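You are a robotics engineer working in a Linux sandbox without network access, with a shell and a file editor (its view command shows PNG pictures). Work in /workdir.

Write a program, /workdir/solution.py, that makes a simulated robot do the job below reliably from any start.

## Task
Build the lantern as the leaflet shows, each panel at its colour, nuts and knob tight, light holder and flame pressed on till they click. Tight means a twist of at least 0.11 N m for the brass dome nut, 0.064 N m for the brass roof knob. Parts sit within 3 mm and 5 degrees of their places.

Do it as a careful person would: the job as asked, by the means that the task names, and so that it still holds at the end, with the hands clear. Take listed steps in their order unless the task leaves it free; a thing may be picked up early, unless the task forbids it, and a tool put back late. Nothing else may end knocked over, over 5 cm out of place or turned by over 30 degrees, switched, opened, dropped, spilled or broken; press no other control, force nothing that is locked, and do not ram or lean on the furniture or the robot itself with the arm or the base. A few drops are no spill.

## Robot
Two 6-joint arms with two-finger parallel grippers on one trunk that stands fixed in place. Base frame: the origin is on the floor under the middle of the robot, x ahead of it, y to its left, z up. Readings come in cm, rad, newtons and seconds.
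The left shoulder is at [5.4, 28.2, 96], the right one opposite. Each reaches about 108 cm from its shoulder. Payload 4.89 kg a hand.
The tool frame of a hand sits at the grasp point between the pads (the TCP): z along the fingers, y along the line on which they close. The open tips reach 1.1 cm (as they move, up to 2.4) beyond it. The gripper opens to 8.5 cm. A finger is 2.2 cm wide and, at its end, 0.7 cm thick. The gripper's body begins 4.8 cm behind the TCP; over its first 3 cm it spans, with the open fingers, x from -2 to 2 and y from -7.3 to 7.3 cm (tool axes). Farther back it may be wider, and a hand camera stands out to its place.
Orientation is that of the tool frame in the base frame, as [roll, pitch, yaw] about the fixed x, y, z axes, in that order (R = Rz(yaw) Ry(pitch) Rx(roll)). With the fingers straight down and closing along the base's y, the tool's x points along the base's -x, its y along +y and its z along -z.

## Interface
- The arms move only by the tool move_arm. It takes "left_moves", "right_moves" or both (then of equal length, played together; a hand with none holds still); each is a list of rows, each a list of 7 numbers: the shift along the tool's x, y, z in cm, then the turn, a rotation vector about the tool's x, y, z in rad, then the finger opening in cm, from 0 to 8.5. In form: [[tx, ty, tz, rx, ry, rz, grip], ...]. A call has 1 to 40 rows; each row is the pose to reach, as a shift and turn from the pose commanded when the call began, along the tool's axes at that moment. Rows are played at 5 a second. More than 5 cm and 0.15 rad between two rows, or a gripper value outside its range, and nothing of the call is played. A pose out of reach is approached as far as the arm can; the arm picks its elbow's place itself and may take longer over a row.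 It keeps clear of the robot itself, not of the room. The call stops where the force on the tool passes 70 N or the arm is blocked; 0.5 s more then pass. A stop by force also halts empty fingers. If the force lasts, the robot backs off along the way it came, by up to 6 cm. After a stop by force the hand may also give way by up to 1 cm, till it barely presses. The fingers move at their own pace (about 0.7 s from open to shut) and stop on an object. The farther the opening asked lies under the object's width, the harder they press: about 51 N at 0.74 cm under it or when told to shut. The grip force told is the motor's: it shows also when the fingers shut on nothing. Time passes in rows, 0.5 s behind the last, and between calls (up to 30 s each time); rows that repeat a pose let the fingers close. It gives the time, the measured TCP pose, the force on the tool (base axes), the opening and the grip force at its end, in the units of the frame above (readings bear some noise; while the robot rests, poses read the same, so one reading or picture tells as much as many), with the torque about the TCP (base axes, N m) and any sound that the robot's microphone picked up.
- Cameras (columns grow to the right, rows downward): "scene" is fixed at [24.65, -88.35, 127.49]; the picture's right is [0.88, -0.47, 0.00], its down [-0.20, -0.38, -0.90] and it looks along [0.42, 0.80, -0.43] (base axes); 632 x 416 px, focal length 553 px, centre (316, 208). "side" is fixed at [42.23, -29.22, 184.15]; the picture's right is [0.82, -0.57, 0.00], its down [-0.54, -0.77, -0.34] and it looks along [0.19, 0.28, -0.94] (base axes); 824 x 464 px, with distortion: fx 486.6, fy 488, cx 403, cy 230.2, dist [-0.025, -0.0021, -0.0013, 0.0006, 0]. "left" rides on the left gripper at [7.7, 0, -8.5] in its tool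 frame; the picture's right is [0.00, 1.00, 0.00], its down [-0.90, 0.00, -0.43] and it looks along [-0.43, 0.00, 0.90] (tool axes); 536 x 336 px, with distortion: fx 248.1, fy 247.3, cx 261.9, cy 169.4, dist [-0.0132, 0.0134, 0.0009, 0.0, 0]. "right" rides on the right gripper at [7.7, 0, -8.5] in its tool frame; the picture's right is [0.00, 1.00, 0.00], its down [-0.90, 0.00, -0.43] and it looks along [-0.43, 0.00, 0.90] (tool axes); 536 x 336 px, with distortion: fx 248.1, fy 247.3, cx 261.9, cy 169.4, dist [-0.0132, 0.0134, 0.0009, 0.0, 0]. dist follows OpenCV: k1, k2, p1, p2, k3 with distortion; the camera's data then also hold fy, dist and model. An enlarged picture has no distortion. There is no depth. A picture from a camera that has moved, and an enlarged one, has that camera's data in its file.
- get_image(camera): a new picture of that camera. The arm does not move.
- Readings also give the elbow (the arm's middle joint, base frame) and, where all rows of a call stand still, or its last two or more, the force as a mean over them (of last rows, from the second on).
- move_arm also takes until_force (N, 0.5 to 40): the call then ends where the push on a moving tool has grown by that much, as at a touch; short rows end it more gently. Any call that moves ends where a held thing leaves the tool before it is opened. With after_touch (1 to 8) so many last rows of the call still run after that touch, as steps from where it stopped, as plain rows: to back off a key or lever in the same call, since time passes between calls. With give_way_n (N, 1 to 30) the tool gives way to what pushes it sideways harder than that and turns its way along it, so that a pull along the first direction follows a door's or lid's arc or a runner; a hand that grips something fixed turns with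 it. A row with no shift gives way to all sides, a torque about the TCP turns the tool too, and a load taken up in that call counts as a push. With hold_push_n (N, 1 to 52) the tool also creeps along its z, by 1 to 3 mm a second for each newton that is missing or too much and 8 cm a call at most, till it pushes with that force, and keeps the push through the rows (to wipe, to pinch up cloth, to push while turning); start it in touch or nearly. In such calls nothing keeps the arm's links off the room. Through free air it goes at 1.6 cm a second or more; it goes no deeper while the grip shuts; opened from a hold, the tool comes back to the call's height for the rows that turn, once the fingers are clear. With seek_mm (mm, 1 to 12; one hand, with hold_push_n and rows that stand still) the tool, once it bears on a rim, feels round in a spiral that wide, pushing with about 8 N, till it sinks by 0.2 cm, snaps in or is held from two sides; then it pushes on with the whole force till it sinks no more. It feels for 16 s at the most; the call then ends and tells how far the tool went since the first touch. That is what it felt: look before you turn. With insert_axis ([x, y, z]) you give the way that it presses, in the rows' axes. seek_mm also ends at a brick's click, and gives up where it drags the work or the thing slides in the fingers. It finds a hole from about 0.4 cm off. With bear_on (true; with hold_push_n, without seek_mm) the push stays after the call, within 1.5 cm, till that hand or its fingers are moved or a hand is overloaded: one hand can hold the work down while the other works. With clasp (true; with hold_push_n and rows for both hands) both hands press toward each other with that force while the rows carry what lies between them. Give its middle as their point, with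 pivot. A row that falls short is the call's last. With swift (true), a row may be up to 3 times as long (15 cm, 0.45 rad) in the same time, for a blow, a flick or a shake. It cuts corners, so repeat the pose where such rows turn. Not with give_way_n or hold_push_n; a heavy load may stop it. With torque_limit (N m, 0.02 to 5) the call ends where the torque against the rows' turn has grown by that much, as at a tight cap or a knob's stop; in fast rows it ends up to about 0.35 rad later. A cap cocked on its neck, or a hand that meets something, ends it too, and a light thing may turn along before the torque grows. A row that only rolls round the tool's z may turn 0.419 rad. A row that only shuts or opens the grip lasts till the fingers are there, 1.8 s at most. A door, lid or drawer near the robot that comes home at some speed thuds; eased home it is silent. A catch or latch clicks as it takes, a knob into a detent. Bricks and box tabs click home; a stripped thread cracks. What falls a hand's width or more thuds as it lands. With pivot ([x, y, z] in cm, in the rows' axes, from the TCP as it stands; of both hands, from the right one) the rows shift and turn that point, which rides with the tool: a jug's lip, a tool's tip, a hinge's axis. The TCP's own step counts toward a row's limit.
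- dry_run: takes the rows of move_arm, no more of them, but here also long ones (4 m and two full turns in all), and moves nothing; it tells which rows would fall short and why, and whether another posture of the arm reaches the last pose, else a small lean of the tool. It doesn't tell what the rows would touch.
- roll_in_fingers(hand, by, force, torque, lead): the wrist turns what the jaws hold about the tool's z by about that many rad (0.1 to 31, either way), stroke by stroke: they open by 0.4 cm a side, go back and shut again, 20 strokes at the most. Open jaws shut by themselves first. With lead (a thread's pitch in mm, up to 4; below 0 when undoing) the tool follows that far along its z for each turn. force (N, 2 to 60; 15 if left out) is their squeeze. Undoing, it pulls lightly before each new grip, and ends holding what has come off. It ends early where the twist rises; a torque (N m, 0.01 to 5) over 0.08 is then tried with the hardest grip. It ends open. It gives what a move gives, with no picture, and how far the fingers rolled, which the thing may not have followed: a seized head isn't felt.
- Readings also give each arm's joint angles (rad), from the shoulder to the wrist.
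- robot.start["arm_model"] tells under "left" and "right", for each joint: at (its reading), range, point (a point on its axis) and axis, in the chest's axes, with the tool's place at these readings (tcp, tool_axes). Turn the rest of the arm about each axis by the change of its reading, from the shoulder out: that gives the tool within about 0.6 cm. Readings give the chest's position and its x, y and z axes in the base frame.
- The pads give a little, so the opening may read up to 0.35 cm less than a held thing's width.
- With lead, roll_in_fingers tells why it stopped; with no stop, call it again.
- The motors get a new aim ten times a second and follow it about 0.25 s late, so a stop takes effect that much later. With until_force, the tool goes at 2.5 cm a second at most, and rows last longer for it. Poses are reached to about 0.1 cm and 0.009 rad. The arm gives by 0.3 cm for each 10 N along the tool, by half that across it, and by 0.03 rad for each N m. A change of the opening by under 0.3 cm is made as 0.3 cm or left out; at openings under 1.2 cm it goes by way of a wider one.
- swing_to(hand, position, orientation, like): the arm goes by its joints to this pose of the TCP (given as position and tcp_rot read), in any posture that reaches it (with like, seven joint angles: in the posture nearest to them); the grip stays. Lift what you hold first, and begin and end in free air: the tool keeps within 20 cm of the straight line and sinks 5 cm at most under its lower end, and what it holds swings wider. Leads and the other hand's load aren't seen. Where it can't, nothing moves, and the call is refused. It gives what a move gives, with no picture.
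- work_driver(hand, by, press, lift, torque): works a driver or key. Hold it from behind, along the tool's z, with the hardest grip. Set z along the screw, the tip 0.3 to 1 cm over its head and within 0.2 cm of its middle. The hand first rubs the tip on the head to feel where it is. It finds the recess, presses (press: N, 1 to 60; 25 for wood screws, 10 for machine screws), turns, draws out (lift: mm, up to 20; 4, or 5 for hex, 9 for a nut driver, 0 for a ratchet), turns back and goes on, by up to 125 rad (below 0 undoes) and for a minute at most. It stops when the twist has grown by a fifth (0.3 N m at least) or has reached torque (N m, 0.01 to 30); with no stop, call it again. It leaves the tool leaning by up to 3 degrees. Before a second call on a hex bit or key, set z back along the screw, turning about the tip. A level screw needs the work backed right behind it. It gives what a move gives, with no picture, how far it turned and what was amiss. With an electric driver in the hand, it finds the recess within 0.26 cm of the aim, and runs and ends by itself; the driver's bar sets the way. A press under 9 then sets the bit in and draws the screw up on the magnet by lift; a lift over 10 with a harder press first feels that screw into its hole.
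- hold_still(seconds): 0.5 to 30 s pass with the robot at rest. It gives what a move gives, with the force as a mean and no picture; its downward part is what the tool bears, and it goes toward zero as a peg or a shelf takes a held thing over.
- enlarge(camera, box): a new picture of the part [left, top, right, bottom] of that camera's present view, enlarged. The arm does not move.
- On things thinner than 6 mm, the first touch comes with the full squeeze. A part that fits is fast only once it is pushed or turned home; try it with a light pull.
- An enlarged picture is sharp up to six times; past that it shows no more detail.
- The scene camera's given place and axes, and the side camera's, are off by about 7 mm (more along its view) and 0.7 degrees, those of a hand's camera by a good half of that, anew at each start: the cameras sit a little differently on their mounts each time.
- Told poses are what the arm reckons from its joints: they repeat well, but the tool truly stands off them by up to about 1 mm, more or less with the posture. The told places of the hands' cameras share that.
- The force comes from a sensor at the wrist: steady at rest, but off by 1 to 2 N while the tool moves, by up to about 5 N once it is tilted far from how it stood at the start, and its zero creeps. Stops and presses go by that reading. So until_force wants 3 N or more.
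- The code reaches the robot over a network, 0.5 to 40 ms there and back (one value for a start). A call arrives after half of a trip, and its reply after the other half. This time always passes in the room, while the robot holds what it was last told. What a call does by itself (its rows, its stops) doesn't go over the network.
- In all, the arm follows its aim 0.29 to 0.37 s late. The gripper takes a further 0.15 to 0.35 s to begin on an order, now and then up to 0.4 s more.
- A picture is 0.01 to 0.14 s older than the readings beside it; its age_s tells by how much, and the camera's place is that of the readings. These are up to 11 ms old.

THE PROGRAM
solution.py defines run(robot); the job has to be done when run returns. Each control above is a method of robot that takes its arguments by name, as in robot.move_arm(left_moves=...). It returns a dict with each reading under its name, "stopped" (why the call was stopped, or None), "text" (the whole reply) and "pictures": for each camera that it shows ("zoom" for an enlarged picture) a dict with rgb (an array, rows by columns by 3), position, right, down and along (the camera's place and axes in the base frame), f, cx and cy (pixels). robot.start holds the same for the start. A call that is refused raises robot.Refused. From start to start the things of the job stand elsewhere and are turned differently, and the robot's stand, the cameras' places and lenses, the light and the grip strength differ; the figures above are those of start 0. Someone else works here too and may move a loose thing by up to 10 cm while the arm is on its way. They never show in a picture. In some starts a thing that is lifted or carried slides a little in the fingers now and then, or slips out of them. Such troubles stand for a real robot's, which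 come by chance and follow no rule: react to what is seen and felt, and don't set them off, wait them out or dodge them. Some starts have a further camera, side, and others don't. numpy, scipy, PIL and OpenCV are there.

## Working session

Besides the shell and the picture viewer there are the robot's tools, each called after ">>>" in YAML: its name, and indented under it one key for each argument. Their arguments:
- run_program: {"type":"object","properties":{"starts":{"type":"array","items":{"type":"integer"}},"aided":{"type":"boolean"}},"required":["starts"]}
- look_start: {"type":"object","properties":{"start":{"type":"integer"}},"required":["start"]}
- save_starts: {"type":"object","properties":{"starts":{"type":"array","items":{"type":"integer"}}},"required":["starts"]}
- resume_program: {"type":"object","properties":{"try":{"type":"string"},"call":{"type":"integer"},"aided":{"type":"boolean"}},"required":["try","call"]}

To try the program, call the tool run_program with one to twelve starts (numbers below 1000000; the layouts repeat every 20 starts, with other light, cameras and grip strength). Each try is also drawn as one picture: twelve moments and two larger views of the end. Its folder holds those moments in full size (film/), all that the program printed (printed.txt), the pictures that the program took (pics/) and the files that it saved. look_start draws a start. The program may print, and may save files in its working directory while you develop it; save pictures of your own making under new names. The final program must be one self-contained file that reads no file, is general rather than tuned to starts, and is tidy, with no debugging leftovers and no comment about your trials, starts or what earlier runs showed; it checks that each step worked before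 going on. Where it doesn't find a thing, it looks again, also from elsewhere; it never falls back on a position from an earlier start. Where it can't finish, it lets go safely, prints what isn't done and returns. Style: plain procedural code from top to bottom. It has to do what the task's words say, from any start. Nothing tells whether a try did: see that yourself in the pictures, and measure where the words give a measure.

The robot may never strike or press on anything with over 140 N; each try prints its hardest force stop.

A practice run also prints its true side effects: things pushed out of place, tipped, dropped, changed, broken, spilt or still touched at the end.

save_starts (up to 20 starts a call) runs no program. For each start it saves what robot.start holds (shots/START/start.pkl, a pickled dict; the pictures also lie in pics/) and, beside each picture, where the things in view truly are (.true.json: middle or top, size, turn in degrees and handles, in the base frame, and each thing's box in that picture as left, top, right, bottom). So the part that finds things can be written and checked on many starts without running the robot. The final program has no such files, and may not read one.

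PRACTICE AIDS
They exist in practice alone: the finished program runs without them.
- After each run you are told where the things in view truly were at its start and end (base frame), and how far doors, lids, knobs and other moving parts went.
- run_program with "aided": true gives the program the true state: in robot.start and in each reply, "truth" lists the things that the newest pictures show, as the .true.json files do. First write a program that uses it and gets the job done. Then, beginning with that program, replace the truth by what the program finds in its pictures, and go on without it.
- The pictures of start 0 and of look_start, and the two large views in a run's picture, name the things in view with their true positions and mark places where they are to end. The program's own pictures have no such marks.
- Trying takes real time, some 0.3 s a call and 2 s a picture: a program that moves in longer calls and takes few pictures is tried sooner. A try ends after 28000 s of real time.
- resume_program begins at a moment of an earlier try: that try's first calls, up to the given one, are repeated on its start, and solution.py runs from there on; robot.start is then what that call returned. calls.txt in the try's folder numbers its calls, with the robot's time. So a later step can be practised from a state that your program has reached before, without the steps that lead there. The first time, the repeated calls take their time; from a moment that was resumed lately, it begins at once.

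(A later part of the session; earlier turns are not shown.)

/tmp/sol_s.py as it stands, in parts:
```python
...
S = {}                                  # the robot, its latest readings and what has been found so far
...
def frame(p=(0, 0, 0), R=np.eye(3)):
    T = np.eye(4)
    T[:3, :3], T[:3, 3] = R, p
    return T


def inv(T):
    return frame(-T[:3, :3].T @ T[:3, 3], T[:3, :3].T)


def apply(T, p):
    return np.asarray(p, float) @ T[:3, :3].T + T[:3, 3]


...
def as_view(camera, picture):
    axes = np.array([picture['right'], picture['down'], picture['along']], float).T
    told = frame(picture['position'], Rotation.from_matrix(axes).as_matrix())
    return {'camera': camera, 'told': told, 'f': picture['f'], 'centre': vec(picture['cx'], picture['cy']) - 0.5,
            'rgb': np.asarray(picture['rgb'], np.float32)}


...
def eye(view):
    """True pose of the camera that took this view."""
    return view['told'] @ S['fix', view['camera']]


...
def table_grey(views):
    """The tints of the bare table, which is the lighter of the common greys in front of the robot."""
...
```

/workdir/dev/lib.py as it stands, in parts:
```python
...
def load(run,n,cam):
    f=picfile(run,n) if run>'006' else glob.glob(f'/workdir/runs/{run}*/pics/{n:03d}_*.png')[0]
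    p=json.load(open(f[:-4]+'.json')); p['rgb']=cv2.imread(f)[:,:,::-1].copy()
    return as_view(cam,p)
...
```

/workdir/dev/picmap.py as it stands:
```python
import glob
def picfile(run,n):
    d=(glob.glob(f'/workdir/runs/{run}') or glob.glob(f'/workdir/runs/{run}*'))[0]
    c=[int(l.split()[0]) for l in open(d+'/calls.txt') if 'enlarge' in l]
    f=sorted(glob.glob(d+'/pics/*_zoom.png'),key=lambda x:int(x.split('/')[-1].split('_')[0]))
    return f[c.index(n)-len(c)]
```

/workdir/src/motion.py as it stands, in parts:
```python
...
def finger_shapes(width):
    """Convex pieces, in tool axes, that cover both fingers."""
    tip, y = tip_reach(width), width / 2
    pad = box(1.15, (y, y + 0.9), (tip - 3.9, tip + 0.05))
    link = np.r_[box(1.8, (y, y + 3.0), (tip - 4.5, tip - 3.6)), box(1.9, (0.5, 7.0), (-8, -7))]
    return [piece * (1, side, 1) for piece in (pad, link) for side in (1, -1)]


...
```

View /tmp/c.png

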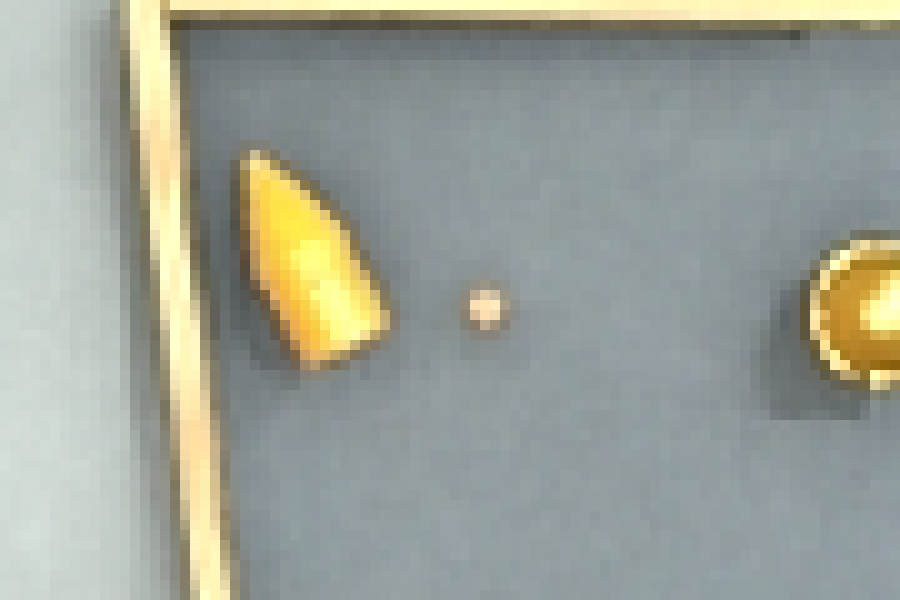

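```bash
cd /workdir; cat dev/lib.py; cat dev/wrap.py; ls runs | sed 's/_start.*//' | sort | uniq -c | tail -n 12; ls runs/033_* | head -30; nproc; sed -n 440,545p solution.py
```

```text
import json,glob,os,pickle,sys
from scipy.optimize import least_squares
for _f in os.environ.get('PARTS','core motion vision parts detect').split():
    exec(open(f'/workdir/src/{_f}.py').read())
np.set_printoptions(suppress=True,linewidth=180,precision=3)
for c in ('left','right','scene','side'): S['fix',c]=np.eye(4); S['grey',c]=np.float32([4.9,-.04,.01])
exec(open('/workdir/dev/picmap.py').read())
def load(run,n,cam):
    f=picfile(run,n) if run>'006' else glob.glob(f'/workdir/runs/{run}*/pics/{n:03d}_*.png')[0]
    p=json.load(open(f[:-4]+'.json')); p['rgb']=cv2.imread(f)[:,:,::-1].copy()
    return as_view(cam,p)
def draw(view,model,T,up=1):
    im=np.ascontiguousarray(cv2.resize(view['rgb'],None,fx=up,fy=up,interpolation=cv2.INTER_CUBIC).clip(0,255).astype('u1'))
    hands=[apply(inv(T),c) for c in view.get('fingers',[])]
    for name,pieces,covers in model:
        P,N=outline(view,pieces,covers+hands,T)
        for u in (to_pixels(view,apply(T,P))+.5)*up-.5:
            cv2.circle(im,(int(round(u[0]*16)),int(round(u[1]*16))),10,(0,255,255),-1,cv2.LINE_AA,4)
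    return im
def sheet(ims,out='/tmp/a.png',cols=3):
    H=max(i.shape[0] for i in ims);W=max(i.shape[1] for i in ims)
    M=np.zeros((H*((len(ims)+cols-1)//cols),W*cols,3),'u1')
    for k,i in enumerate(ims): M[k//cols*H:k//cols*H+i.shape[0],k%cols*W:k%cols*W+i.shape[1]]=i
    cv2.imwrite(out,M[:,:,::-1])
def geofit(build,g0,views,place,gs,reaches=(.25,.15,.1,.06,.05)):
    """joint fit of geometry and pose: build(g)->model, place(g,view)->T"""
    g=np.array(g0,float); g0=g.copy()
    for reach in reaches:
        obs=[]
        for v in views:
            T=place(g,v)
            for k,(name,pieces,covers) in enumerate(build(g)):
                P,N=outline(v,pieces,covers,T)
                if len(P)<3: continue
                q=apply(T,P);uv=to_pixels(v,q);sc=v['f']/np.median(q[:,2])
                o,s=edge_offsets(v,name,uv,N,max(3,reach*sc)); m=s>0.04
                obs.append((v,k,(uv+N*o[:,None])[m],sc))
        def res(g):
            M=build(g); out=[]
            for v,k,e,sc in obs:
                T=place(g,v); d=[]
                for p in M[k][1]:
                    uv=to_pixels(v,apply(T,p)); pg=uv[hull(uv)]; ed=np.roll(pg,-1,0)-pg
                    n=np.c_[ed[:,1],-ed[:,0]]/(np.linalg.norm(ed,axis=1)[:,None]+1e-9)
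                    d.append((e@n.T-(pg*n).sum(1)).max(1))
                out.append(np.min(d,0)/sc/0.02)
            return np.concatenate(out+[(g-g0)/gs])
        r=least_squares(res,g,loss='cauchy',f_scale=max(.5,reach/.1),diff_step=None,max_nfev=15); g=r.x
    print('inl',np.mean(np.abs(r.fun)<1.25).round(2),'med',(np.median(np.abs(r.fun))*.2).round(3),'mm')
    return g
def views(run,s):
    V=pickle.load(open(glob.glob(f'/workdir/runs/{run}_start{s}/views.pkl')[0],'rb'))
    for k,l in V.items():
        if k!='truth':
            for v in l: v['rgb']=v['rgb'].astype('f4')
    if 'survey' in V: S['grey','right']=table_grey(V['survey']); S['grey','left']=table_grey(V['lsurvey'])
    return V
def true(V,n,k=None):
    l=[frame([*t['centre'][:2],t['foot_top_z'][0]],rz(np.radians(t['yaw']+90))) for t in V['truth'] if n in t['name']]
    return l if k is None else l[k]
def ck(run,name='prep'):
    S.update(pickle.load(open(f'/workdir/runs/{run}/ck_{name}.pkl','rb')))
def lv(run,n,cam='right',w=8.5):
    v=load(run,n,cam); v['tool']=v['told']@inv(S['mount',cam])
    v['fingers']=[apply(inv(eye(v))@v['tool'],p) for p in finger_shapes(w)]; return v
def crop(im,c,r,out=400):
    return cv2.warpAffine(im,np.array([[out/2/r,0,out/2-c[0]*out/2/r],[0,out/2/r,out/2-c[1]*out/2/r]]),(out,out),flags=cv2.INTER_CUBIC)
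def recal(run,hand='right',first=None,kind='base',guess=None):
    """redo the camera calibration of a run offline"""
    c=[int(l.split()[0]) for l in open(f'/workdir/runs/{run}/calls.txt') if 'enlarge' in l]
    S['mount',hand]=frame((7.7,0,-8.5),np.array([[0,1,0],[-0.9031,0,-0.4294],[-0.4294,0,0.9031]]).T)
    S.setdefault('built',[]);S.setdefault('things',{});S.setdefault('done',[])
    S['fix',hand]=np.eye(4)
    i=c.index(first) if first else 0
    v=lv(run,c[i],hand); S['grey',hand]=table_grey([v])
    views=[lv(run,n,hand) for n in c[i+1:i+7]]
    target=views[-1]['tool'][:3,3]*(1,1,0)+(0,0,GROUND)
    start=at_height(match(views[-1:],kind,STANDING[kind],target,2.0)[0][1],GROUND)
    x, share = fit(MODELS[kind], lambda x, view: inv(view['told'] @ shifted(np.eye(4), x)) @ shifted(start, np.r_[x[6:9], 0, 0, x[9]]),
                       [0.4] * 3 + [0.01] * 3 + [1.0, 1.0, 0.4, 0.15], views, (1.4, 1.2, 1.0, 0.8, 0.6, 0.4, 0.25, 0.15, 0.1, 0.06))
    S['fix',hand]=shifted(np.eye(4),x); S['base']=shifted(start, np.r_[x[6:9], 0, 0, x[9]])
    S['leaflet']=S['base'][:3,3]+(14.5,0,0)
    return share


# ==== dev instrumentation
import pickle, traceback, time, re, base64, zlib
import sys
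LAST=[]; LOG=[]; CALLS=[0]; KEEP=[]
np.set_printoptions(suppress=True,linewidth=220,precision=2)
def L(*a): LOG.append('%4d %6.1f '%(CALLS[0],S.get('now',{}).get('time',0))+' '.join(str(x) for x in a))
class TimeUp(BaseException): pass
CAP=[4200,1e9]
class StepUp(BaseException): pass
class Spy:
    def __init__(s,r): s.r=r; s.start=r.start; s.Refused=r.Refused; s.truth={}
    def __getattr__(s,n):
        f=getattr(s.r,n)
        def g(**k):
            if S['now']['time']>CAP[0]: raise TimeUp()
            if S['now']['time']>CAP[1]: CAP[1]=1e9; raise StepUp('step time')
            CALLS[0]+=1; rep=f(**k)
            if 'truth' in rep: s.last=rep['truth']
            if n not in('enlarge',):
                opt={a:b for a,b in k.items() if not a.endswith('_moves')}
                h='left' if 'left_moves' in k or k.get('hand')=='left' else 'right'
                if 'time' in rep: S['now']=rep
                extra=[l for l in rep['text'].split('\n') if not re.match(r'(left|right)(_| joints allow)|time|chest|camera|picture|stops so far',l) and l.strip()]
                if opt or extra or rep.get('stopped'):
                    L('  ',n[:4],h[0],opt,np.array(rep.get(h+'_position',0)),'F',np.array(rep.get(h+'_force',0)).round(1),'w',rep.get(h+'_gripper_width'),'|',re.sub(r' \(\w+ hand\): the force on the tool changed.*?tool got',' TOUCH',' '.join(extra))[:400])
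            return rep
        return g
def _overlay(view,model,T):
    im=np.ascontiguousarray(view['rgb'].clip(0,255).astype('u1'))
    hands=[apply(inv(T),c) for c in view.get('fingers',[])]
    for name,pieces,covers in model:
        P,N=outline(view,pieces,covers+hands,T,7)
        for u in to_pixels(view,apply(T,P)): cv2.circle(im,(int(round(u[0]*16)),int(round(u[1]*16))),12,(0,255,255),-1,cv2.LINE_AA,4)
    return im
_fit=fit; NF=[0]
def fit(model,place,spread,views,*a,**k):
    x,share=_fit(model,place,spread,views,*a,**k); NF[0]+=1
    kind=next((n for n,m in MODELS.items() if m[0][1] is model[0][1]),'x')
    LAST[:]=['#%d %s n%d sh %.2f'%(NF[0],kind,len(views),share)]
    if sys._getframe(1).f_code.co_name=='refit': return x,share
    if sys._getframe(1).f_code.co_name not in('measure',): L('  fit',LAST[0],np.round(x,2).tolist())
    cv2.imwrite('f%03d_%s.jpg'%(NF[0],kind),np.hstack([_overlay(v,model,place(x,v))[:330] for v in views[-3:]])[:,:,::-1])
    return x,share
def _pose(T): return '%s yaw %.1f tilt %.1f'%(T[:3,3],np.degrees(bearing(T[:3,0])),np.degrees(np.arccos(np.clip(T[2,2],-1,1))))
def _near(kind,T):
    l=[t for t in getattr(S['robot'],'last',[]) if isinstance(t,dict) and {'light':'tea light'}.get(kind,kind) in t['name']] if 'last' in S['robot'].__dict__ else []
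    if not l: return ''
    m=middle(kind,T); t=min(l,key=lambda t:norm(vec(*t['centre'])-m))
    return 'TRUE %s z%s y%s t%s'%(t['centre'][:2],t['foot_top_z'][0],t['yaw'],t.get('tilt',''))
_measure=measure
def measure(kind,*a,**k):
    share,T=_measure(kind,*a,**k); L('  meas',LAST[0],_pose(T),_near(kind,T)); return share,T
_agree=agreement
def agreement(*a):
    r=_agree(*a); LOG[-1]+=' ag %.2f'%r; return r
_detect=detect
def detect(view,kind,*a,**k):
    r=_detect(view,kind,*a,**k)
    if r and sys._getframe(2).f_code.co_name!='survey': L('  detect',kind,'z%.1f'%a[1][2],' '.join('%.2f(%.0f,%.0f)%s'%(s,*middle(kind,T)[:2],'t%d'%np.degrees(np.arccos(np.clip(T[2,2],-1,1))) if T[2,2]<.99 else '') for s,T in r[:5]))
    return r
def _traced(n):
    f=globals()[n]
    def g(*a,**k):
        L(n,*[x for x in a if isinstance(x,(str,int))])
        try: r=f(*a,**k)
        except Trouble as e: L('!!',n,e); raise
        if isinstance(r,np.ndarray) and r.shape==(4,4): L('  ->',n,_pose(r))
        elif isinstance(r,(bool,np.bool_,float)): L('  ->',n,round(float(r),2))
        return r
    globals()[n]=g
for _n in list(globals()):
    if _n.startswith('put_') or _n in('calibrate','take','set_down','square_posts','press','free_place','find_lantern','hand_over','draw_near','hover','enter','seat','screw_on','locate','is_there','seems_unmoved','back_off','get_bearings','straddle','bring','nudge','drag'): _traced(_n)
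_check=check_hold
def check_hold(hand,*a):
    kind,H=S['held',hand]; n=NF[0]; keep={}
    global look
    l0=look
    def l1(*a,**k): keep['v']=l0(*a,**k); return keep['v']
    look=l1
    try: return _check(hand,*a)
    except Trouble as e: L('!! check_hold',e); raise
    finally:
        look=l0
        if S['held',hand] and 'v' in keep:
            N=S['held',hand][1]; v=keep['v']; T=inv(eye(v))@v['tool']@N
            sh=_fit(MODELS[kind],lambda x,view:T,[1e-4],[v],(.05,))[1]
            L('  hold #%d'%NF[0],hand[0],kind,'fits',NF[0]-n,'sh %.2f'%sh,'d',apply(N@inv(H),(0,0,1.2))-(0,0,1.2),'rot',rotvec((N@inv(H))[:3,:3]))
            cv2.imwrite('f%03d_hold.jpg'%NF[0],_overlay(v,MODELS[kind],T)[:,:,::-1])
_choose=choose_grip
def choose_grip(kind,*a):
    r=_choose(kind,*a)
    if r is None: L('  grip none'); return r
    G=r[2]; L('  grip',r[0],G[:3,3],'z',G[:3,2],'x',G[:3,0],'w',r[3],r[4]); return r
_meeting=meeting
def meeting(*a):
    r=_meeting(*a); G=r[0]@r[1]; L('  meeting',G[:3,3],'takes',G[:3,2],'gives',(r[0]@inv(S['held',a[0]][1]))[:3,2],'tips',apply(r[1],(0,0,2.36)),'views',len(r[2])); return r
_examine=examine
def examine(kind,*a):
    r=_examine(kind,*a); L('  examined',kind,'q %.2f'%r[0],_pose(r[1])); return r
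_strip=by_strip
def by_strip(c,T,views):
    r=_strip(c,T,views); L('  strip',sys._getframe(1).f_code.co_name,'kept' if r is T else 'FLIPPED','up %.2f'%r[2,2]); return r
_play=play; RES=[]
def play(hand,poses,**o):
    a=S['aim',hand]; r=_play(hand,poses,**o); n=tcp(hand)
    RES.append('%4d %s n%-2d move %s err mm %s rot mrad %s F %s w %.2f %.0fN %s'%(CALLS[0],hand[0],len(poses),poses[-1][:3,3]-a[:3,3],10*(n[:3,3]-poses[-1][:3,3]),(1000*rotvec(n[:3,:3]@poses[-1][:3,:3].T)).round(),force(hand).round(1),opening(hand),S['now'][hand+'_gripper_force'],o or ''))
    return r
import random
INJECT={'p':{},'due':{},'rnd':random.Random(0),'n':{}}
_close=close_on
def close_on(hand,kind,*a):
    _close(hand,kind,*a); r=INJECT['rnd']; k='panel' if kind in SIDES else kind
    INJECT['due'][hand]=None
    if r.random()<INJECT['p'].get(k,0) and S['attempt']==0:
        INJECT['due'][hand]=r.uniform(.8,3.) if r.random()<.3 else r.uniform(3,75); L('  will drop',kind,'after %.0f'%INJECT['due'][hand])
_move=Spy.__getattr__
def _getattr(s,n):
    g=_move(s,n)
    if n!='move_arm': return g
    def m(**k):
        h='left' if 'left_moves' in k else 'right'; rows=k[h+'_moves']; due=INJECT['due'].get(h)
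        if due is None or not S['held',h] or rows[-1][6]>opening(h)+.2: return g(**k)
        way=np.cumsum(np.linalg.norm(np.diff(np.r_[np.zeros((1,3)),np.array(rows)[:,:3]],axis=0),axis=1))
        if way[-1]<due or S['width',h]>7 or sys._getframe(2).f_code.co_name=='x':
            INJECT['due'][h]=max(.1,due-way[-1]); return g(**k)
        i=int(np.argmax(way>=due)); INJECT['due'][h]=None
        rep=g(**{**k,h+'_moves':rows[:i+1]})
        if rep['stopped']: return rep
        g(**{h+'_moves':[[0.]*6+[float(min(8.5,opening(h)+1.0))]]*5}); rep=dict(g(**{h+'_moves':[[0.]*6+[rows[-1][6]]]*3}))
        L('  !! INJECTED drop of',S['held',h][0],'at',np.array(rep[h+'_position'])); rep['stopped']='(%s hand): the held thing left the tool'%h; return rep
    return m
Spy.__getattr__=_getattr
def checkpoint(name):
    L('CHECKPOINT',name)
    pickle.dump({k:v for k,v in S.items() if k not in('robot','now')}|{'calls':CALLS[0]},open('ck_%s.pkl'%name,'wb'))
def restore(robot,blob):
    S.clear(); S.update(pickle.loads(zlib.decompress(base64.b64decode(blob)))); CALLS[0]=S.pop('calls'); S['robot']=robot; S['now']=robot.start
def run(robot):
    t0=time.time()
    try: main(Spy(robot))
    except TimeUp: L('!! TIME UP'); print('TIME UP')
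    except Exception as e:
        L(traceback.format_exc()); print('FAILED',traceback.format_exc()[-200:])
    print('calls',CALLS[0],'cpu %.0f'%time.process_time(),'real %.0f'%(time.time()-t0))
    open('res.txt','w').write('\n'.join(RES)+'\n')
    open('log.txt','w').write('\n'.join(LOG)+'\n')
      4 020
     12 021
     12 023
     10 024
     12 025
     12 027
     12 029
     12 030
     12 031
     12 032
      1 033
     12 034
calls.txt
film
film.png
log.txt
pics
printed.txt
res.txt
solution.py
2
POST_TOP = BASE_FLOOR + POST_HEIGHT
FRAME_TOP = POST_TOP + 1.0
ROOF_FOOT = FRAME_TOP - 0.74
CORNERS = [vec(5, 5, 0), vec(5, -5, 0), vec(-5, 5, 0), vec(-5, -5, 0)]
SIDES = {'blue': 0.0, 'pink': QUARTER, 'yellow': np.pi, 'green': -QUARTER}      # where each colour's tab faces
RODS = [lathe([(0.3, BASE_FLOOR), (0.3, ROD_TOP)], c, 8) for c in CORNERS]


def turned(piece, a):
    return piece @ rz(a).T


RIM = [turned(box((6.2, 7.0), 7.0, (0.4, 2.25)), a) for a in SIDES.values()]


def standing(turns=1, span=2 * np.pi):
    return [frame(R=rz(a)) for a in np.arange(turns) * span / turns]


def part_models():
    tab = np.r_[box((6.22, 7.03), 2.0, (2.25, 2.25)), box((7.03, 7.03), 2.0, (1.5, 1.5))]
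    top = (POST_HEIGHT, POST_HEIGHT)
    notches = [box((0.5, 1.3), 0.3, top), box(0.3, (-1.3, -0.5), top)]
    models = {
        'base': [('wood', [box(7, 7, (0.4, 2.22))], RODS)] + [(c, [turned(tab, a)], RODS) for c, a in SIDES.items()],
        'holder': [('brass', [lathe([(2.25, 0), (2.25, HOLDER_HEIGHT)])], [])],
        'mouth': [('brass', [lathe([(2.26, 1.3)])], []), ('hole', [lathe([(0.47, 0.3)], sides=16)], [])],
        'underside': [('brass', [lathe([(2.26, 0.08)])], [])],
        'light': [('white', [lathe([(1.9, 0), (1.9, 2.3), (1.82, 2.38)])], [])],
        'flame': [('orange', [lathe([(0.62, 0), (0.62, 0.85), (0.65, 1.25), (0.4, 2.0), (0.05, 2.6)], sides=16)], [])],
        'rod': [('steel', [lathe([(0.26, -1.2), (0.26, -0.06), (0.205, 0)], sides=24)], [lathe([(0.4, -1.5), (0.4, -1.0)], sides=8)])],
        'post': [('wood', [box(1.1, 1.1, (0, POST_HEIGHT))], notches),
                 ('hole', [lathe([(0.32, POST_HEIGHT)], sides=16), box((0.59, 1.1), 0.21, top),
                           box(0.21, (-1.1, -0.59), top)], [box((1, 1.3), 0.4, top), box(0.4, (-1.3, -1), top)])],
        'top': [('wood', [box(7, 7, (0, 1))], [])],
        'frame': [('wood', [turned(box((3.19, 7), (-7, 3.19), (0, 1)), a) for a in SIDES.values()], []),
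                  ('hole', [lathe([(0.35, 1)], c, 16) for c in CORNERS], [])],
        'nut': [('brass', [lathe([(0.876, 0), (0.876, 1.15), (0.75, 1.52), (0.4, 1.72), (0.05, 1.8)], sides=24)], [])],
        'roof': [('black', [np.r_[box(3.69, 3.69, (0.74, 0.98)), box(1.18, 1.18, (2.75, 2.75))],
                            box(1.18, 1.18, (2.75, 3.96))], [])],
        'knob': [('brass', [lathe([(0.76, 0), (0.76, 1.06)], sides=24),
                            lathe([(0.7, 1.15), (1.1, 1.5), (1.1, 2.4), (0.9, 2.7), (0.55, 2.85)], sides=24)], [])]}
    models.update({colour: [(colour, [box(0.15, 4.3, (STRIP_HEIGHT, PANEL_HEIGHT))], [])] for colour in SIDES})
    return models


MODELS = part_models()
UNSEEN = {'roof': [box(3.1, 3.1, (0, 0.74)), lathe([(0.28, 3.96), (0.28, 4.85)], sides=8)],
          'light': [lathe([(0.25, 2.38), (0.25, 3.05)], sides=8)],
          **dict.fromkeys(SIDES, [box(0.15, 4.3, (0, STRIP_HEIGHT))])}      # pieces whose outline is of no use


def model_of(kind, T):
    """What to go by for a part at about T. The wall of a level holder mirrors the top, so only its upper face counts."""
    if kind == 'holder' and abs(T[2, 2]) > 0.8:
        kind = 'mouth' if T[2, 2] > 0 else 'underside'
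    return MODELS[kind]


def pieces_of(kind):
    return [piece for _, pieces, _ in MODELS[kind] for piece in pieces] + UNSEEN.get(kind, [])


def corners_of(kind):
    return np.concatenate(pieces_of(kind))


def middle(kind, T):
    points = corners_of(kind)
    return apply(T, (points.min(0) + points.max(0)) / 2)


def size_of(kind):
    return norm(np.ptp(corners_of(kind), axis=0)) / 2


def lowest(kind, T):
    return apply(T, corners_of(kind))[:, 2].min()


def turned_over(kind, T):
    """The pose, end for end, in which the part shows about the same outline as at T."""
    z = np.concatenate(MODELS[kind][0][1])[:, 2]
    return T @ frame((z.min() + z.max()) * UP, np.diag([1.0, -1.0, -1.0]))


def lying(kind, tilts=(0.0,), turns=16, span=2 * np.pi, spin=0.0):
    """Poses of a part on its side, its head raised by each of the tilts."""
    tipped = [rot([0, QUARTER - tilt, 0]) @ rot([spin, 0, 0]) for tilt in tilts]
    return [T @ frame(-(corners_of(kind) @ R.T)[:, 2].min() * UP, R) for R in tipped for T in standing(turns, span)]


# How parts are laid out, how else they may lie after a fall, and how they may lean on something.
STANDING = {'base': standing(36), 'top': standing(12, QUARTER), 'frame': standing(12, QUARTER), 'post': standing(6, QUARTER),
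            'roof': standing(9, QUARTER), **{kind: standing() for kind in ('holder', 'light', 'flame', 'nut', 'knob')},
            **{colour: [frame(R=rz(QUARTER)) @ T for T in standing(24, np.pi)] for colour in SIDES}}
LYING = {'flame': lying('flame', [-0.1]), 'nut': lying('nut', turns=12), 'knob': lying('knob', [0.19])}
FALLEN = {'light': lying('light', (0, -1.22), 12), 'post': lying('post', [0], 20, np.pi), 'roof': lying('roof', [-0.75], 24),
          'knob': lying('knob', [-QUARTER], 1), 'holder': lying('holder', [0], 12, np.pi) + lying('holder', [0.7], 12),
          **{colour: lying(colour, [0], 20, np.pi) for colour in SIDES}}
ON_EDGE = {colour: lying(colour, [QUARTER], 24, np.pi, QUARTER) for colour in SIDES}
PROPPED = {'post': lying('post', (0.25, 0.5, 0.8, 1.1, 1.35), 32),
           **{colour: [T for spin in (0, QUARTER) for T in lying(colour, (0.3, 0.6, 0.9, 1.25), 30, spin=spin)] for colour in SIDES}}
GRAIN = {'base': 0.35, 'top': 0.3, 'frame': 0.25, 'roof': 0.3, 'holder': 0.2, 'light': 0.2, 'post': 0.2, 'nut': 0.12,
         'knob': 0.12, 'flame': 0.12, **dict.fromkeys(SIDES, 0.3)}      # the detail at which each part is searched for
```

```bash
cd /workdir; sed -n 1120,1490p solution.py
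```

```text
# A panel by its faces: the lean of the fingers in its plane, and how far aside and how high their tips are.
FACE_GRIPS = [(0, 0, 7.9), (0.3, -1.2, 8.0), (0.6, -2.3, 8.1), (0, 1.8, 9.0), (0, 0, 9.8), (1.05, 2.0, 5.5), (0.9, 2.0, 5.5), (1.2, 2.0, 5.5),
              (QUARTER, 2.0, 5.0), (2.1, 2.0, 4.5), (2.6, 1.5, 3.6), (np.pi, 0, 4.0), (np.pi, 0, 2.2), (0.6, 1.5, 8.0)]
BESIDE_PANEL = np.concatenate([filled([box(1.1, (3.9, 6.1), (0, POST_HEIGHT)), box(0.3, (4.7, 5.3), (0, ROD_TOP - BASE_FLOOR))]) * (1, side, 1)
                               for side in (1, -1)])                    # its posts and their rods, in a panel's frame
MOST_LEAN = 1.05                        # beyond this the hand's body would touch the table
PANEL_WIDTH = 8.6                       # a little more than the jaws open by themselves
WEDGED = 8.57                           # open jaws that read more than this still have a panel between them


def tips_at(p, yaw, lean, width):
    """The tool pose that puts the middle of the fingertips at p."""
    return down(p, yaw, lean) @ frame((0, 0, -tip_reach(width)))


def face_grips():
    """Costs and tool poses, in a panel's frame, of the grips on its faces."""
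    return [(0.08 * n, tips_at((0, -side * y, z), camera * side * QUARTER, camera * lean, 0.3))
            for n, (lean, y, z) in enumerate(FACE_GRIPS) for side in ((1, -1) if y else (1,)) for camera in (1, -1)]


def lies_flat(kind, T):
    return abs(T[2, 0]) > 0.998 and lowest(kind, T) < TRAY + 0.5


def aslant(tip, way, tilt, width):
    """The two tool poses that put one fingertip at tip, and the other ahead of it along way and raised by the tilt."""
    R = rot(tilt * np.cross(way, UP))
    return [frame(tip + R @ (width / 2 * way), R) @ tips_at((0, 0, 0), bearing(way) + a, 0, width) for a in (QUARTER, -QUARTER)]


def edge_grips(kind, T):
    """Costs and tool poses that put one fingertip on the top beside a flat panel, and the other just over it."""
    grips = []
    for side, along in ((side, along) for side in (1, -1) for along in (0, -1, 1)):
        near, across = apply(T, (0, -side * PANEL_WIDTH / 2, PANEL_HEIGHT / 2 + along)), level(bearing(side * T[:3, 1]))
        tip = vec(*near[:2], lowest(kind, T)) - 0.5 * across
        grips += [(0.6 * abs(along) + near[2] - tip[2], G) for G in aslant(tip, across, 0.095 + max(0, side * T[2, 1]), 8.5)]
    return grips


def rubbing(G):
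    """Tool poses that rub the lower fingertip along the top against a flat panel, and lay the other one down beyond it."""
    side, rows = np.sign(G[2, 1]), np.arange(40)
    across, tip = level(bearing(side * G[:3, 1])), frame(apply(G, (0, -4.25 * side, tip_reach(8.5))))
    return [shifted(tip, np.r_[d * across, a * np.cross(UP, across)]) @ inv(tip) @ G
            for d, a in zip(np.interp(rows, (7, 17, 39), (0.62, 1.05, 1.3)), np.interp(rows, (0, 5, 18, 39), (0, -0.025, -0.025, 0.115)))]


def scoop_grips(T):
    """Costs, tool poses and widths of the grips that put one fingertip under a raised edge of a panel, and the other over it."""
    normal, halves, grips = T[:3, 0] * np.sign(T[2, 0]), (0, PANEL_WIDTH / 2, PANEL_HEIGHT / 2), []
    for axis, side, along in ((axis, side, along) for axis in (1, 2) for side in (1, -1) for along in (0, 1, -1)):
        outward, beside = side * T[:3, axis], T[:3, 3 - axis]
        edge = apply(T, PANEL_HEIGHT / 2 * UP) + halves[axis] * outward + along * (halves[3 - axis] - 1.4) * beside - 0.15 * normal
        for skew, tilt in ((skew, tilt) for skew in (0, 0.4, -0.4) for tilt in (0.85, 0.7, 0.55, 0.4)):
            way = level(bearing(-outward) + skew)
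            fingers, jaws = np.sin(tilt) * way - np.cos(tilt) * UP, np.cos(tilt) * way + np.sin(tilt) * UP
            sure, depth = (min(1.6, (edge[2] - 1.1 * abs(beside[2]) - top - 0.7 * np.sin(tilt)) / np.cos(tilt)) for top in (TRAY, TABLE))
            if sure > 0.1 and jaws @ normal > 0.35:
                width = max(0.6, (0.4 - depth * fingers @ normal) / (jaws @ normal))
                cost = 2.6 - sure + np.arccos(jaws @ normal) + 1.5 * abs(skew)
                grips += [(cost, G, width) for G in aslant(edge - 1.1 * abs(skew) * way + depth * fingers, way, tilt, width)]
    return grips


def scooping(G):
    """The tool poses, from G on, that slide the lower fingertip under a panel's edge and swing that edge up."""
    way = level(bearing(G[:3, 2]))
    return [frame(ahead * way + up * UP) @ G for ahead, up in ((1.0, 0.1), (1.7, 4.0), (4.0, 9.0))]


def side_grips(kind, T, yaw):
    """Ways to grip a part that has fallen with its foot toward yaw: leaning over its head to stand it up, or else just to move it."""
    (width, along, slack), tilt = SIDE_GRIPS[kind], float(np.arccos(np.clip(T[2, 2], -1, 1)))
    P = frame(R=rz(yaw + np.pi) @ rot([0, tilt, 0]))
    P = frame(middle(kind, T) - middle(kind, P)) @ P
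    best, p = np.clip(tilt - MOST_LEAN - slack, 0, 0.6), apply(P, along * UP)
    p[2] = max(lowest(kind, P) + 0.12, p[2] - (0.9 if kind == 'holder' else 1.8))
    small = kind in LOOK_ALIKES and tilt < 2.8
    leans = [(lean, camera) for lean in {best, 0.0, 0.35, -0.35, 0.7, -0.6, 0.9, -0.9} for camera in (1, -1)]
    grips = [(2 * abs(skew) + 0.2 * abs(lean - best) + 1.2 * (tilt - lean > MOST_LEAN + slack + 0.01 or camera < 0 and kind != 'post'), P,
              tips_at(p + 1.1 * abs(np.sin(lean)) * UP, yaw + skew + np.pi * (camera < 0), camera * lean, width), width)
             for lean, camera in leans for skew in (0, 0.15, -0.15) + (0.4, -0.4, 0.7, -0.7) * small]
    length, p = np.ptp(corners_of(kind)[:, 2]), vec(*middle(kind, P)[:2], p[2])
    return grips + [(2.2 + 0.3 * abs(lean), P, tips_at(p + 1.1 * abs(np.sin(lean)) * UP, yaw + camera * QUARTER, lean, length), length)
                    for lean, camera in leans if small or kind == 'holder' and abs(tilt - QUARTER) < 0.4]      # by its ends


def ways_to_grip(kind, T):
    """The ways to close the fingers on a part at rest: (cost, the part's pose, the tool's pose, the width gripped)."""
    if kind in SIDES and lies_flat(kind, T):
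        return [(cost, T, G, PANEL_WIDTH) for cost, G in edge_grips(kind, T)]
    if kind in SIDES:
        by_faces = [(cost, T, T @ G, 0.3) for cost, G in face_grips()] if abs(T[2, 0]) < 0.92 else []
        return by_faces + [(cost, T, G, width) for cost, G, width in scoop_grips(T) if abs(T[2, 0]) > 0.6]
    if T[2, 2] < 0.85 and kind in SIDE_GRIPS:
        ends = [T, turned_over(kind, T)] if kind == 'post' and T[2, 2] < 0.15 else [T]
        return [grip for P in ends for turn in (np.arange(12) * np.pi / 6 if P[2, 2] < -0.97 else [0])
                for grip in side_grips(kind, P, bearing(-P[:3, 2]) + turn)]
    width, height = GRIPS[kind]
    if kind == 'frame':
        return [(0.0, T, T @ tips_at(5.1 * level(a) + height * UP, a + b, 0, width), width) for a in SIDES.values() for b in (QUARTER, -QUARTER)]
    yaws = SIDES.values() if kind in ('post', 'roof') else np.arange(24) * np.pi / 12
    return [(abs(lean), T, T @ tips_at((height + 0.9 * abs(lean)) * UP, a, lean, width), width) for a in yaws for lean in (0, 0.4, -0.4, 0.75, -0.75)]


def is_ready(hand, kind, H, goals):
    """Whether a part that sits in this hand at H can be brought straight to one of the goals. The left hand sets only panels."""
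    if kind in SIDES:
        suits = H[2, 2] < -0.8 and apply(inv(H), tip_reach(0.3) * UP)[2] < PANEL_HEIGHT - 1.2 and hand_gap(inv(H), 1.5, BESIDE_PANEL) > 0.1
    else:
        slid = kind in LOOK_ALIKES and apply(inv(H), tip_reach(1.5) * UP)[2] > GRIPS[kind][1] + 0.6
        suits = hand == 'right' and H[2, 2] < -0.95 and not slid
    return suits and any(reachable(hand, raised(T @ inv(H), 2.5)) for T in goals)


def detour(hand, kind, H, width, goals):
    """The cost of the handling that is still needed with a part that sits in this hand at H."""
    if is_ready(hand, kind, H, goals):
        return 0.1 * min(abs(posture(hand, T @ inv(H))[2]) for T in goals)
    if kind in SIDES:
        giving = apply(inv(H), filled(hand_boxes(width)))
        return 1.5 if hand == 'left' and all(hand_gap(G, 2.4, giving) > 0.3 for _, G in face_grips()[:2]) else 3.5
    return 1.5 + 0.3 * (hand == 'left')


def is_scoop(kind, width):
    return kind in SIDES and 0.3 < width < PANEL_WIDTH


def way_out(G):
    """The direction from which the fingers come: from above, unless they close aslant."""
    return UP if abs(G[2, 1]) < 0.05 else -G[:3, 2]


def step_back(kind, T, G, gap):
    """The shift that takes the open fingers from the grip G to just clear of the part at T."""
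    out, pads = way_out(G), apply(G, np.concatenate(hand_boxes(gap)[:2]))
    return frame((0.8 + (apply(T, corners_of(kind)) @ out).max() - (pads @ out).min()) * out)


def choose_grip(kind, T, views, goals):
    """The grip that leaves most room and least work. Returns the hand, the part's pose, the tool's, the width and the opening, or None."""
    floor, tall = lowest(kind, T), obstacles()
    rooms = [room(view, vec(*middle(kind, T)[:2], floor + 0.6), size_of(kind) + 4, (kind, T)) for view in views]
    options = [(cost + detour(hand, kind, inv(G) @ P, width, goals) + 0.05 * abs(posture(hand, G)[2]) + 0.5 * max(0, G[:3, 2] @ OUTWARD[hand])
                + sum(norm(G - other) < 1.0 for other in S['tried']), hand, P, G, width)
               for cost, P, G, width in ways_to_grip(kind, T) for hand in OTHER if G[2, 2] < 0.05 and reachable(hand, G, frame(3 * way_out(G)) @ G)]
    least, best = np.inf, None
    for cost, hand, P, G, width in sorted(options, key=lambda option: option[0]):
        for spare in (1.4, 0.7) if cost < least else ():
            gap = min(8.5, width + spare)
            lows = [G] + (rubbing(G)[-1:] if width == PANEL_WIDTH else scooping(G) if is_scoop(kind, width) else [])
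            before = [step_back(kind, P, G, gap) @ G] * int(way_out(G)[2] < 1)
            free = min(clearance(hand, raised(M, d), gap, tall) for M in before + lows for d in (0, 3, 7, 11))
            tips = np.concatenate([apply(M, filled(hand_boxes(gap)[:2])) for M in lows])
            tips = tips[tips[:, 2] < floor + 1.8]
            bare = np.mean([np.clip(distance(tips).min(), -0.7, 0.7) for distance in rooms]) if len(tips) else 0.7
            total = cost + 0.4 * (1.4 - spare) + 0.7 - bare + 1.5 * max(0, 0.8 - free) + 2.0 * (bare < 0.05 and len(S['tried']) > 0)
            if total < least and (free > 0.3 and bare > -0.25 * len(S['tried']) if width == PANEL_WIDTH else free > 0.05):
                least, best = total, (hand, P, G, width, gap)
    return best


# ---------------------------------------------------------------- taking, handing over and putting down

def is_slack(hand, kind):
    """Whether the fingers press on nothing. The tea light is held too gently to tell."""
    return kind != 'light' and S['now'][hand + '_gripper_force'] < 2.0


def close_on(hand, kind, T, G, width):
    """Shuts the fingers on the part at T. The hand is near G, and the pads draw the part in line with them."""
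    set_fingers(hand, 8.2 if width == PANEL_WIDTH else width - 0.14 if kind == 'light' else 0.0)      # the tea light's shell is thin
    if abs(opening(hand) - width) > 0.27 or is_slack(hand, kind):
        raise Trouble('the fingers did not close on the %s' % kind)
    miss, H, tips = inv(tcp(hand)) @ G, inv(G) @ T, frame(tip_reach(width) * UP)
    if abs(H[1, 2]) < 0.9:
        H = tips @ frame(R=rot(np.arcsin(H[1, 2]) * unit(np.cross((0, 1, 0), H[:3, 2])))) @ inv(tips) @ H
    S['held', hand] = kind, frame(miss[:3, 3] * (1, 0, 1), rot(rotvec(miss[:3, :3]) * (0, 1, 0))) @ H
    S['width', hand] = opening(hand)


def straddle(hand, kind, T):
    """Gets the fingers round a flat panel's edges; rubbing on the top spreads them. Returns the poses of the panel and the tool."""
    poses = rubbing(S['aim', hand])
    go(hand, poses[0], step=0.2)
    rest, push = force(hand)[2], 18
    if apply(poses[0], np.concatenate(hand_boxes(8.5)[:2]))[:, 2].min() > GROUND + 0.1:      # a hard rub would take the tray along
        closer = 0.5 * level(bearing(poses[0][2, 1] * poses[0][:3, 1]))
        play(hand, [frame(k / 10 * closer) @ poses[0] for k in range(1, 11)], hold_push_n=max(1.0, rest + 3))
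        poses, push = [frame(closer + (S['aim', hand] - poses[0])[2, 3] * UP) @ P for P in poses], 10
    play(hand, poses, hold_push_n=rest + push)
    play(hand, [S['aim', hand]] * 6, hold_push_n=max(1.0, rest + 6))
    G = S['aim', hand] = tcp(hand)
    across = level(bearing(G[:3, 1]))
    return frame(((apply(G, tip_reach(8.5) * UP) - middle(kind, T)) @ across) * across) @ T, G


def in_line(H, p):
    """A panel's pose H in the tool's frame, once the pads have swung it about p into their plane."""
    turn = np.cross(H[:3, 0] * np.sign(H[1, 0]), (0, 1, 0))
    return frame(p * (1, 0, 1), rot(np.arcsin(norm(turn)) * unit(turn))) @ frame(-p) @ H


def scoop(hand, kind, T, G):
    """Pinches a raised edge of a panel and lifts it, so that it swings in line with the pads. Returns its pose and the tool's."""
    if lower(hand, (G - S['aim', hand])[:3, 3] @ G[:3, 2] + 0.5, 3.0, 0.2, G[:3, 2]) > 2.3:
        raise Trouble('something is in the way of the fingers at the %s panel' % kind)
    under, *swing = scooping(S['aim', hand])
    go(hand, raised(S['aim', hand], 0.1), under, step=0.3)
    H = inv(tcp(hand)) @ T
    H = in_line(H, min(apply(H, filled([corners_of(kind)])), key=lambda p: p[2] + 9 * (abs(p[0]) > 1.1)))
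    set_fingers(hand, 0.0)
    go(hand, *swing, raised(swing[-1], max(0.0, TRAY + 1 - lowest(kind, swing[-1] @ H))), step=1.0)
    return tcp(hand) @ H, tcp(hand)


def hand_with_room(path, width, tall):
    """A hand that can follow these tool poses, coming down to the first and going up from the last, or None."""
    poses = path + [raised(G, d) for G in (path[0], path[-1]) for d in (4, 8, 12)]
    return next((hand for hand in ('right', 'left') if reachable(hand, *poses) and all(clearance(hand, G, width, tall) > 0.05 for G in poses)), None)


def drag(kind, T, views):
    """Draws a fallen panel under the fingertips to bare top: toward the open table, or inward where a tray's rim pens it in."""
    p, tall, flat = middle(kind, T), obstacles(), lies_flat(kind, T)
    lengths, back, aside = ((1.5, 2.5), 18, 32) if flat and p[2] > TRAY else ((2.5, 5, 7.5, 10), 26.5, 13)
    body = apply(T, filled([corners_of(kind), box(0.1, 5.8, (4.5, 7.5))]))      # with room for the fingers
    rooms = [room(view, p, 22, (kind, T)) for view in views + [look(views[0]['camera'])]]
    turns, options = bearing(S['base'][:3, 0]) + np.arange(24) * np.pi / 12, []
    for shift in (d * level(a) for a in turns for d in lengths):
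        covered = [np.mean(np.max([distance(body + t * shift) for distance in rooms], 0) < 0.5) for t in (0.3, 0.7, 1.15)]
        cramped = max(0, 10 - np.linalg.norm(tall - p - shift - 7 * UP, axis=1).min()) \
            + 2 * max(0, 1.5 - box_gap(corners_of(kind)[None], apply(inv(T), tall - shift))) + max(0, S['leaflet'][0] - 28 - p[0] - shift[0])
        far = norm(np.abs(p + shift - S['leaflet'] + (back, 0, 0))[:2] - (0, aside))
        cost = cramped + (15 * sum(covered) + 0.15 * far if flat else 15 * covered[2] + 0.5 * far)      # a propped one slides over the tray's rim
        for q in apply(T, [(0, y, z) for y in (-2.8, 0, 2.8) for z in (2, 6, 10)]):
            tried = sum(norm(apply(G, 2.4 * UP) - q - shift) < 2.5 for G in S['tried'])
            options.append((cost + tried + 0.3 * norm(q - p - 3 * unit(shift)) + 0.7 * (q[2] - p[2]), q + 0.15 * UP, shift))
    for _, q, shift in sorted(options, key=lambda option: option[0])[:60]:
        for G in (tips_at(q + 1.1 * abs(np.sin(lean)) * UP, yaw, lean, 2.0) for lean in (0, 0.4, -0.4) for yaw in turns[::3]):
            hand = hand_with_room([frame(t * shift) @ G for t in (0, 0.5, 1)], 2.0, tall)
            if hand:
                S['tried'].append(frame(shift) @ G)
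                travel(hand, raised(G, 3.0), grip=2.0)
                push = max(1.0, 5 + force(hand)[2])
                if lower(hand, 3.8, 3.0, 0.25) < 1.6:
                    play(hand, [frame(t * shift) @ S['aim', hand] for t in np.linspace(-0.3, 1, 30).clip(0)], hold_push_n=push)
                    S['last'] = frame(shift) @ T
                return True
    return False


def nudge(kind, T):
    """Pushes a part that the fingers cannot get round aside with their tips, rather to where there is more room."""
    p, tall, options = middle(kind, T), obstacles(), []
    turns = bearing(S['base'][:3, 0]) + np.arange(24) * np.pi / 12
    for way in map(level, turns[::2]):
        behind = vec(*p[:2], lowest(kind, T) + 0.15) + (((apply(T, corners_of(kind)) - p) @ way).min() - 1.5) * way
        space = box_gap(corners_of(kind)[None], apply(inv(T), tall - 2.5 * way))
        cost = sum(norm(apply(G, 2.4 * UP) - behind) < 1.5 for G in S['tried']) - min(space, 4) - 3 * way[0] * (p[0] < S['leaflet'][0] - 25)
        options += [(cost + abs(lean), tips_at(behind + 1.1 * abs(np.sin(lean)) * UP, yaw, lean, 0), way)
                    for yaw in turns for lean in (0, 0.4, -0.4, 0.8, -0.8)]
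    for _, G, way in sorted(options, key=lambda option: option[0]):
        hand = hand_with_room([frame(d * way) @ G for d in (0, 0.8, 1.6)], 0.0, tall)
        if hand:
            S['tried'].append(G)
            travel(hand, raised(G, 3.0), grip=0.0)
            if lower(hand, 3.4, 3.0, 0.25) < 1.2:
                go(hand, raised(S['aim', hand], 0.1))
                lower(hand, 2.8, way=way)
            return True
    return False


def reach_for(hand, kind, T, G, gap, views):
    """Brings the open fingers close to the grip G, and measures the part once more. Returns its pose and the grip as they now are."""
    back = step_back(kind, T, G, gap)
    travel(hand, above(hand, back @ G), grip=gap)
    go(hand, back @ G, wary=S['attempt'] > 0)
    sight = [look(hand, apply(G, (0, 0, 2)), min(size_of(kind), 5) + 1)]
    share, now = measure(kind, T, sight, FIRM)
    if share < 0.25 or norm(now[:3, 3] - T[:3, 3]) > 0.5:
        raise Trouble('the %s is no longer where it was seen' % kind)
    shift = frame(middle(kind, measure(kind, now, views + sight * 2, FIRM, (0.2, 0.15, 0.08, 0.05))[1]) - middle(kind, T))
    settle(hand, back @ shift @ G, 0.06)
    return shift @ T, shift @ G


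def come_down(hand, kind, T, G, gap):
    """Takes the open fingers to the grip G. If that is close over the top, their tips feel for it."""
    out, height = way_out(G), apply(G, np.concatenate(hand_boxes(gap)[:2]))[:, 2].min() - lowest(kind, T)
    deeper = 0.45 if height < 0.15 and kind != 'frame' else 0.0
    short = lower(hand, (S['aim', hand] - G)[:3, 3] @ out + deeper, 3.0, 0.2 if deeper else 0.35, -out)
    if short > deeper + max(0.0, -height) + min(0.15 + 0.15 * len(S['tried']), 0.7):
        raise Trouble('something is in the way of the fingers at the %s' % kind)
    if deeper or short > 0.15:
        go(hand, raised(S['aim', hand], 0.1))


def take(kind, T, views, goals):
    """Grips a part that was just measured, with whichever hand suits, and lifts it a little. One that lies badly is moved first."""
    strike_off(kind, T)
    S['last'] = T
    choice, fallen = choose_grip(kind, T, views, goals), kind in SIDES and abs(T[2, 0]) > 0.85
    shift = (choice is None or (len(S['tried']) + 1) % (3 if fallen else 4) == 0) and not (kind in ('post', *SIDES) and T[2, 2] > 0.97)
    if shift and (fallen and drag(kind, T, views) or nudge(kind, T)) or choice is None:
        raise Trouble('the %s lies where no hand can take it' % kind)
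    hand, T, G, width, gap = choice
    S['tried'].append(G)
    S['around'] = [(look(views[0]['camera']), middle(kind, T), (kind, T))] if kind in SIDE_GRIPS else []
    T, G = reach_for(hand, kind, T, G, gap, views)
    unladen = force(hand)[2]
    if is_scoop(kind, width):
        close_on(hand, kind, *scoop(hand, kind, T, G), 0.3)
    else:
        come_down(hand, kind, T, G, gap)
        close_on(hand, kind, *(straddle(hand, kind, T) if width == PANEL_WIDTH else (T, G)), width)
    racked = kind in ('post', *SIDES) and T[2, 2] > 0.99
    if racked and T[2, 2] < 0.9999:
        go(hand, flatten(T) @ inv(T) @ S['aim', hand])      # drawn out askew, it would jam and lift its tray
    low = S['aim', hand]
    if lower(hand, 3.0, 4.0 if kind in LOOK_ALIKES else 25.0, 0.5, UP) > 1.5 or racked and force(hand)[2] < unladen - 3.0:
        go(hand, low, step=0.5)
        let_go(hand)
        raise Trouble('the %s is stuck' % kind)
    S['tried'].pop()


def check_hold(hand, least=0.3):
    """Measures how the load sits in the fingers now; it may have slid down or tipped in them. Of a panel, only the edge would show."""
    kind, H = S['held', hand]
    if opening(hand) < S['width', hand] - 0.25 or is_slack(hand, kind):
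        raise Trouble('the %s slipped out of the fingers' % part_with(hand))
    if kind in SIDES:
        return H
    view = look(hand, middle(kind, tcp(hand) @ H), size_of(kind) + 1.0, past_load=False)
    pivot = frame((0, 0, 1.5), rot([0, np.arctan2(-tcp(hand)[2, 0], -tcp(hand)[2, 2]), 0]))      # its z is the way that things slide

    def refit(slide, tip, spread, reaches, bonus):
        def sits(x):
            return pivot @ shifted(frame(slide * UP, rot([0, tip, 0])), x) @ inv(pivot) @ H

        x, share = fit(model_of(kind, tcp(hand) @ H), lambda x, view: inv(eye(view)) @ view['tool'] @ sits(x), spread, [view], reaches)
        return share + bonus, share, sits(x * (1, 0, 1, 1, 1, 1))      # the pads keep it centred

    slides = np.arange(0, min(3.0, size_of(kind)), 0.7)
    tries = [refit(0, 0, (0.005, 0.15, 0.04, 0.005, 0.012, 0.02), COARSE[3:], 0.12)]
    if tries[0][1] < 0.75:
        tries += [refit(slide, 0, (0.005, 0.15, 0.5, 0.005, 0.012, 0.02), COARSE[1:], 0) for slide in slides]
    if kind in ('post', *LOOK_ALIKES) and max(share for _, share, _ in tries) < 0.4:
        tries += [refit(slide, tip, (0.05, 0.15, 0.5, 0.005, 0.15, 0.02), COARSE[1:], -0.1) for slide in slides[::2] for tip in (0, 0.15, -0.15)]
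    _, share, now = max(tries, key=lambda t: t[0])
    if share < least:
        raise Trouble('the %s does not sit in the fingers as it should' % kind)
    S['held', hand] = kind, now if share > 0.3 else H
    return S['held', hand][1]


def bring(hand, T, least=0.3):
    """Lowers the load to 2.5 over the pose T, looking how it sits. Returns the tool pose that would put it at T."""
    go(hand, raised(T @ inv(check_hold(hand, least)), 2.5))
    G = T @ inv(check_hold(hand, least))
    go(hand, raised(G, 2.5))
    return G


def ways_to_set_down(kind, H):
    """Costs and orientations of the tool that stand the load up, or else lay it down with its head to the robot."""
```

```bash
cd /workdir; ls runs/034_start111/pics | head -12; cat > dev/expo.py <<'E'
import os
os.environ['PARTS']='core motion vision parts detect handle steps'
exec(open('/workdir/dev/lib.py').read())
MOUNT=frame((7.7,0,-8.5),np.array([[0,1,0],[-0.9031,0,-0.4294],[-0.4294,0,0.9031]]).T)
for h in ('left','right'): S['mount',h]=MOUNT
S.update(built=[],done=[],things={},attempt=0)
def index(run):
    d='/workdir/runs/'+run
    c=[int(l.split()[0]) for l in open(d+'/calls.txt') if 'enlarge' in l]
    f=sorted(glob.glob(d+'/pics/*_zoom.png'),key=lambda x:int(x.split('/')[-1].split('_')[0]))
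    return list(zip(c[-len(f):],f[-len(c):]))
def meta(f): return json.load(open(f[:-4]+'.json'))
def vw(f,cam,gain=1.0,w=8.5):
    p=meta(f); p['rgb']=np.minimum(cv2.imread(f)[:,:,::-1]*gain,255); v=as_view(cam,p); v['tool']=v['told']@inv(MOUNT)
    v['fingers']=[apply(inv(eye(v))@v['tool'],q) for q in finger_shapes(w)]; return v
def wides(run,n=26):
    out=[]
    for c,f in index(run)[:n]:
        m=meta(f)
        if m['f']<290: out.append((c,f,'left' if m['position'][1]>5 else 'right',m['position']))
    return out
RUNS=[os.path.basename(r) for r in sorted(glob.glob('/workdir/runs/0[23]*_start*')) if os.path.basename(r)[:3] in('023','025','027','029','030','031','032','034')]
if __name__=='__main__':
    R=[]
    for run in RUNS:
        try: W=wides(run)
        except Exception as e: continue
        g={}
        for c,f,cam,p in W:
            if cam not in g: g[cam]=table_grey([vw(f,cam)])
        if len(g)==2: R.append((run,g['right'],g['left']))
    for k in (1,2):
        print('right' if k==1 else 'left',len(R),' '.join('%s:%.0f'%(r[0][9:],np.exp(r[k][0])-10) for r in sorted(R,key=lambda r:-r[k][0])))
    pickle.dump(R,open('/tmp/greys.pkl','wb'))
E
time python3 dev/expo.py
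```

```text
000_left.json
000_left.png
000_right.json
000_right.png
000_scene.json
000_scene.png
000_side.json
000_side.png
003_zoom.json
003_zoom.png
006_zoom.json
006_zoom.png
right 36 111:234 97:192 9:176 114:174 104:173 106:170 112:169 110:165 108:164 109:164 107:158 8:158 100:158 119:157 96:157 11:155 102:155 116:155 118:154 117:154 99:154 5:152 6:152 113:152 3:148 98:144 105:144 2:143 12:141 101:140 0:138 10:136 1:135 4:127 103:113 115:113
left 36 97:156 119:154 114:153 6:148 109:139 117:130 107:128 99:125 100:125 9:124 116:123 96:122 106:121 11:118 101:117 112:112 1:112 0:108 98:108 102:107 4:106 108:105 111:102 105:101 118:101 103:101 113:100 2:100 12:96 10:93 104:91 8:90 5:89 3:88 110:85 115:83
real	0m2.691s
user	0m1.446s
sys	0m0.374s
```

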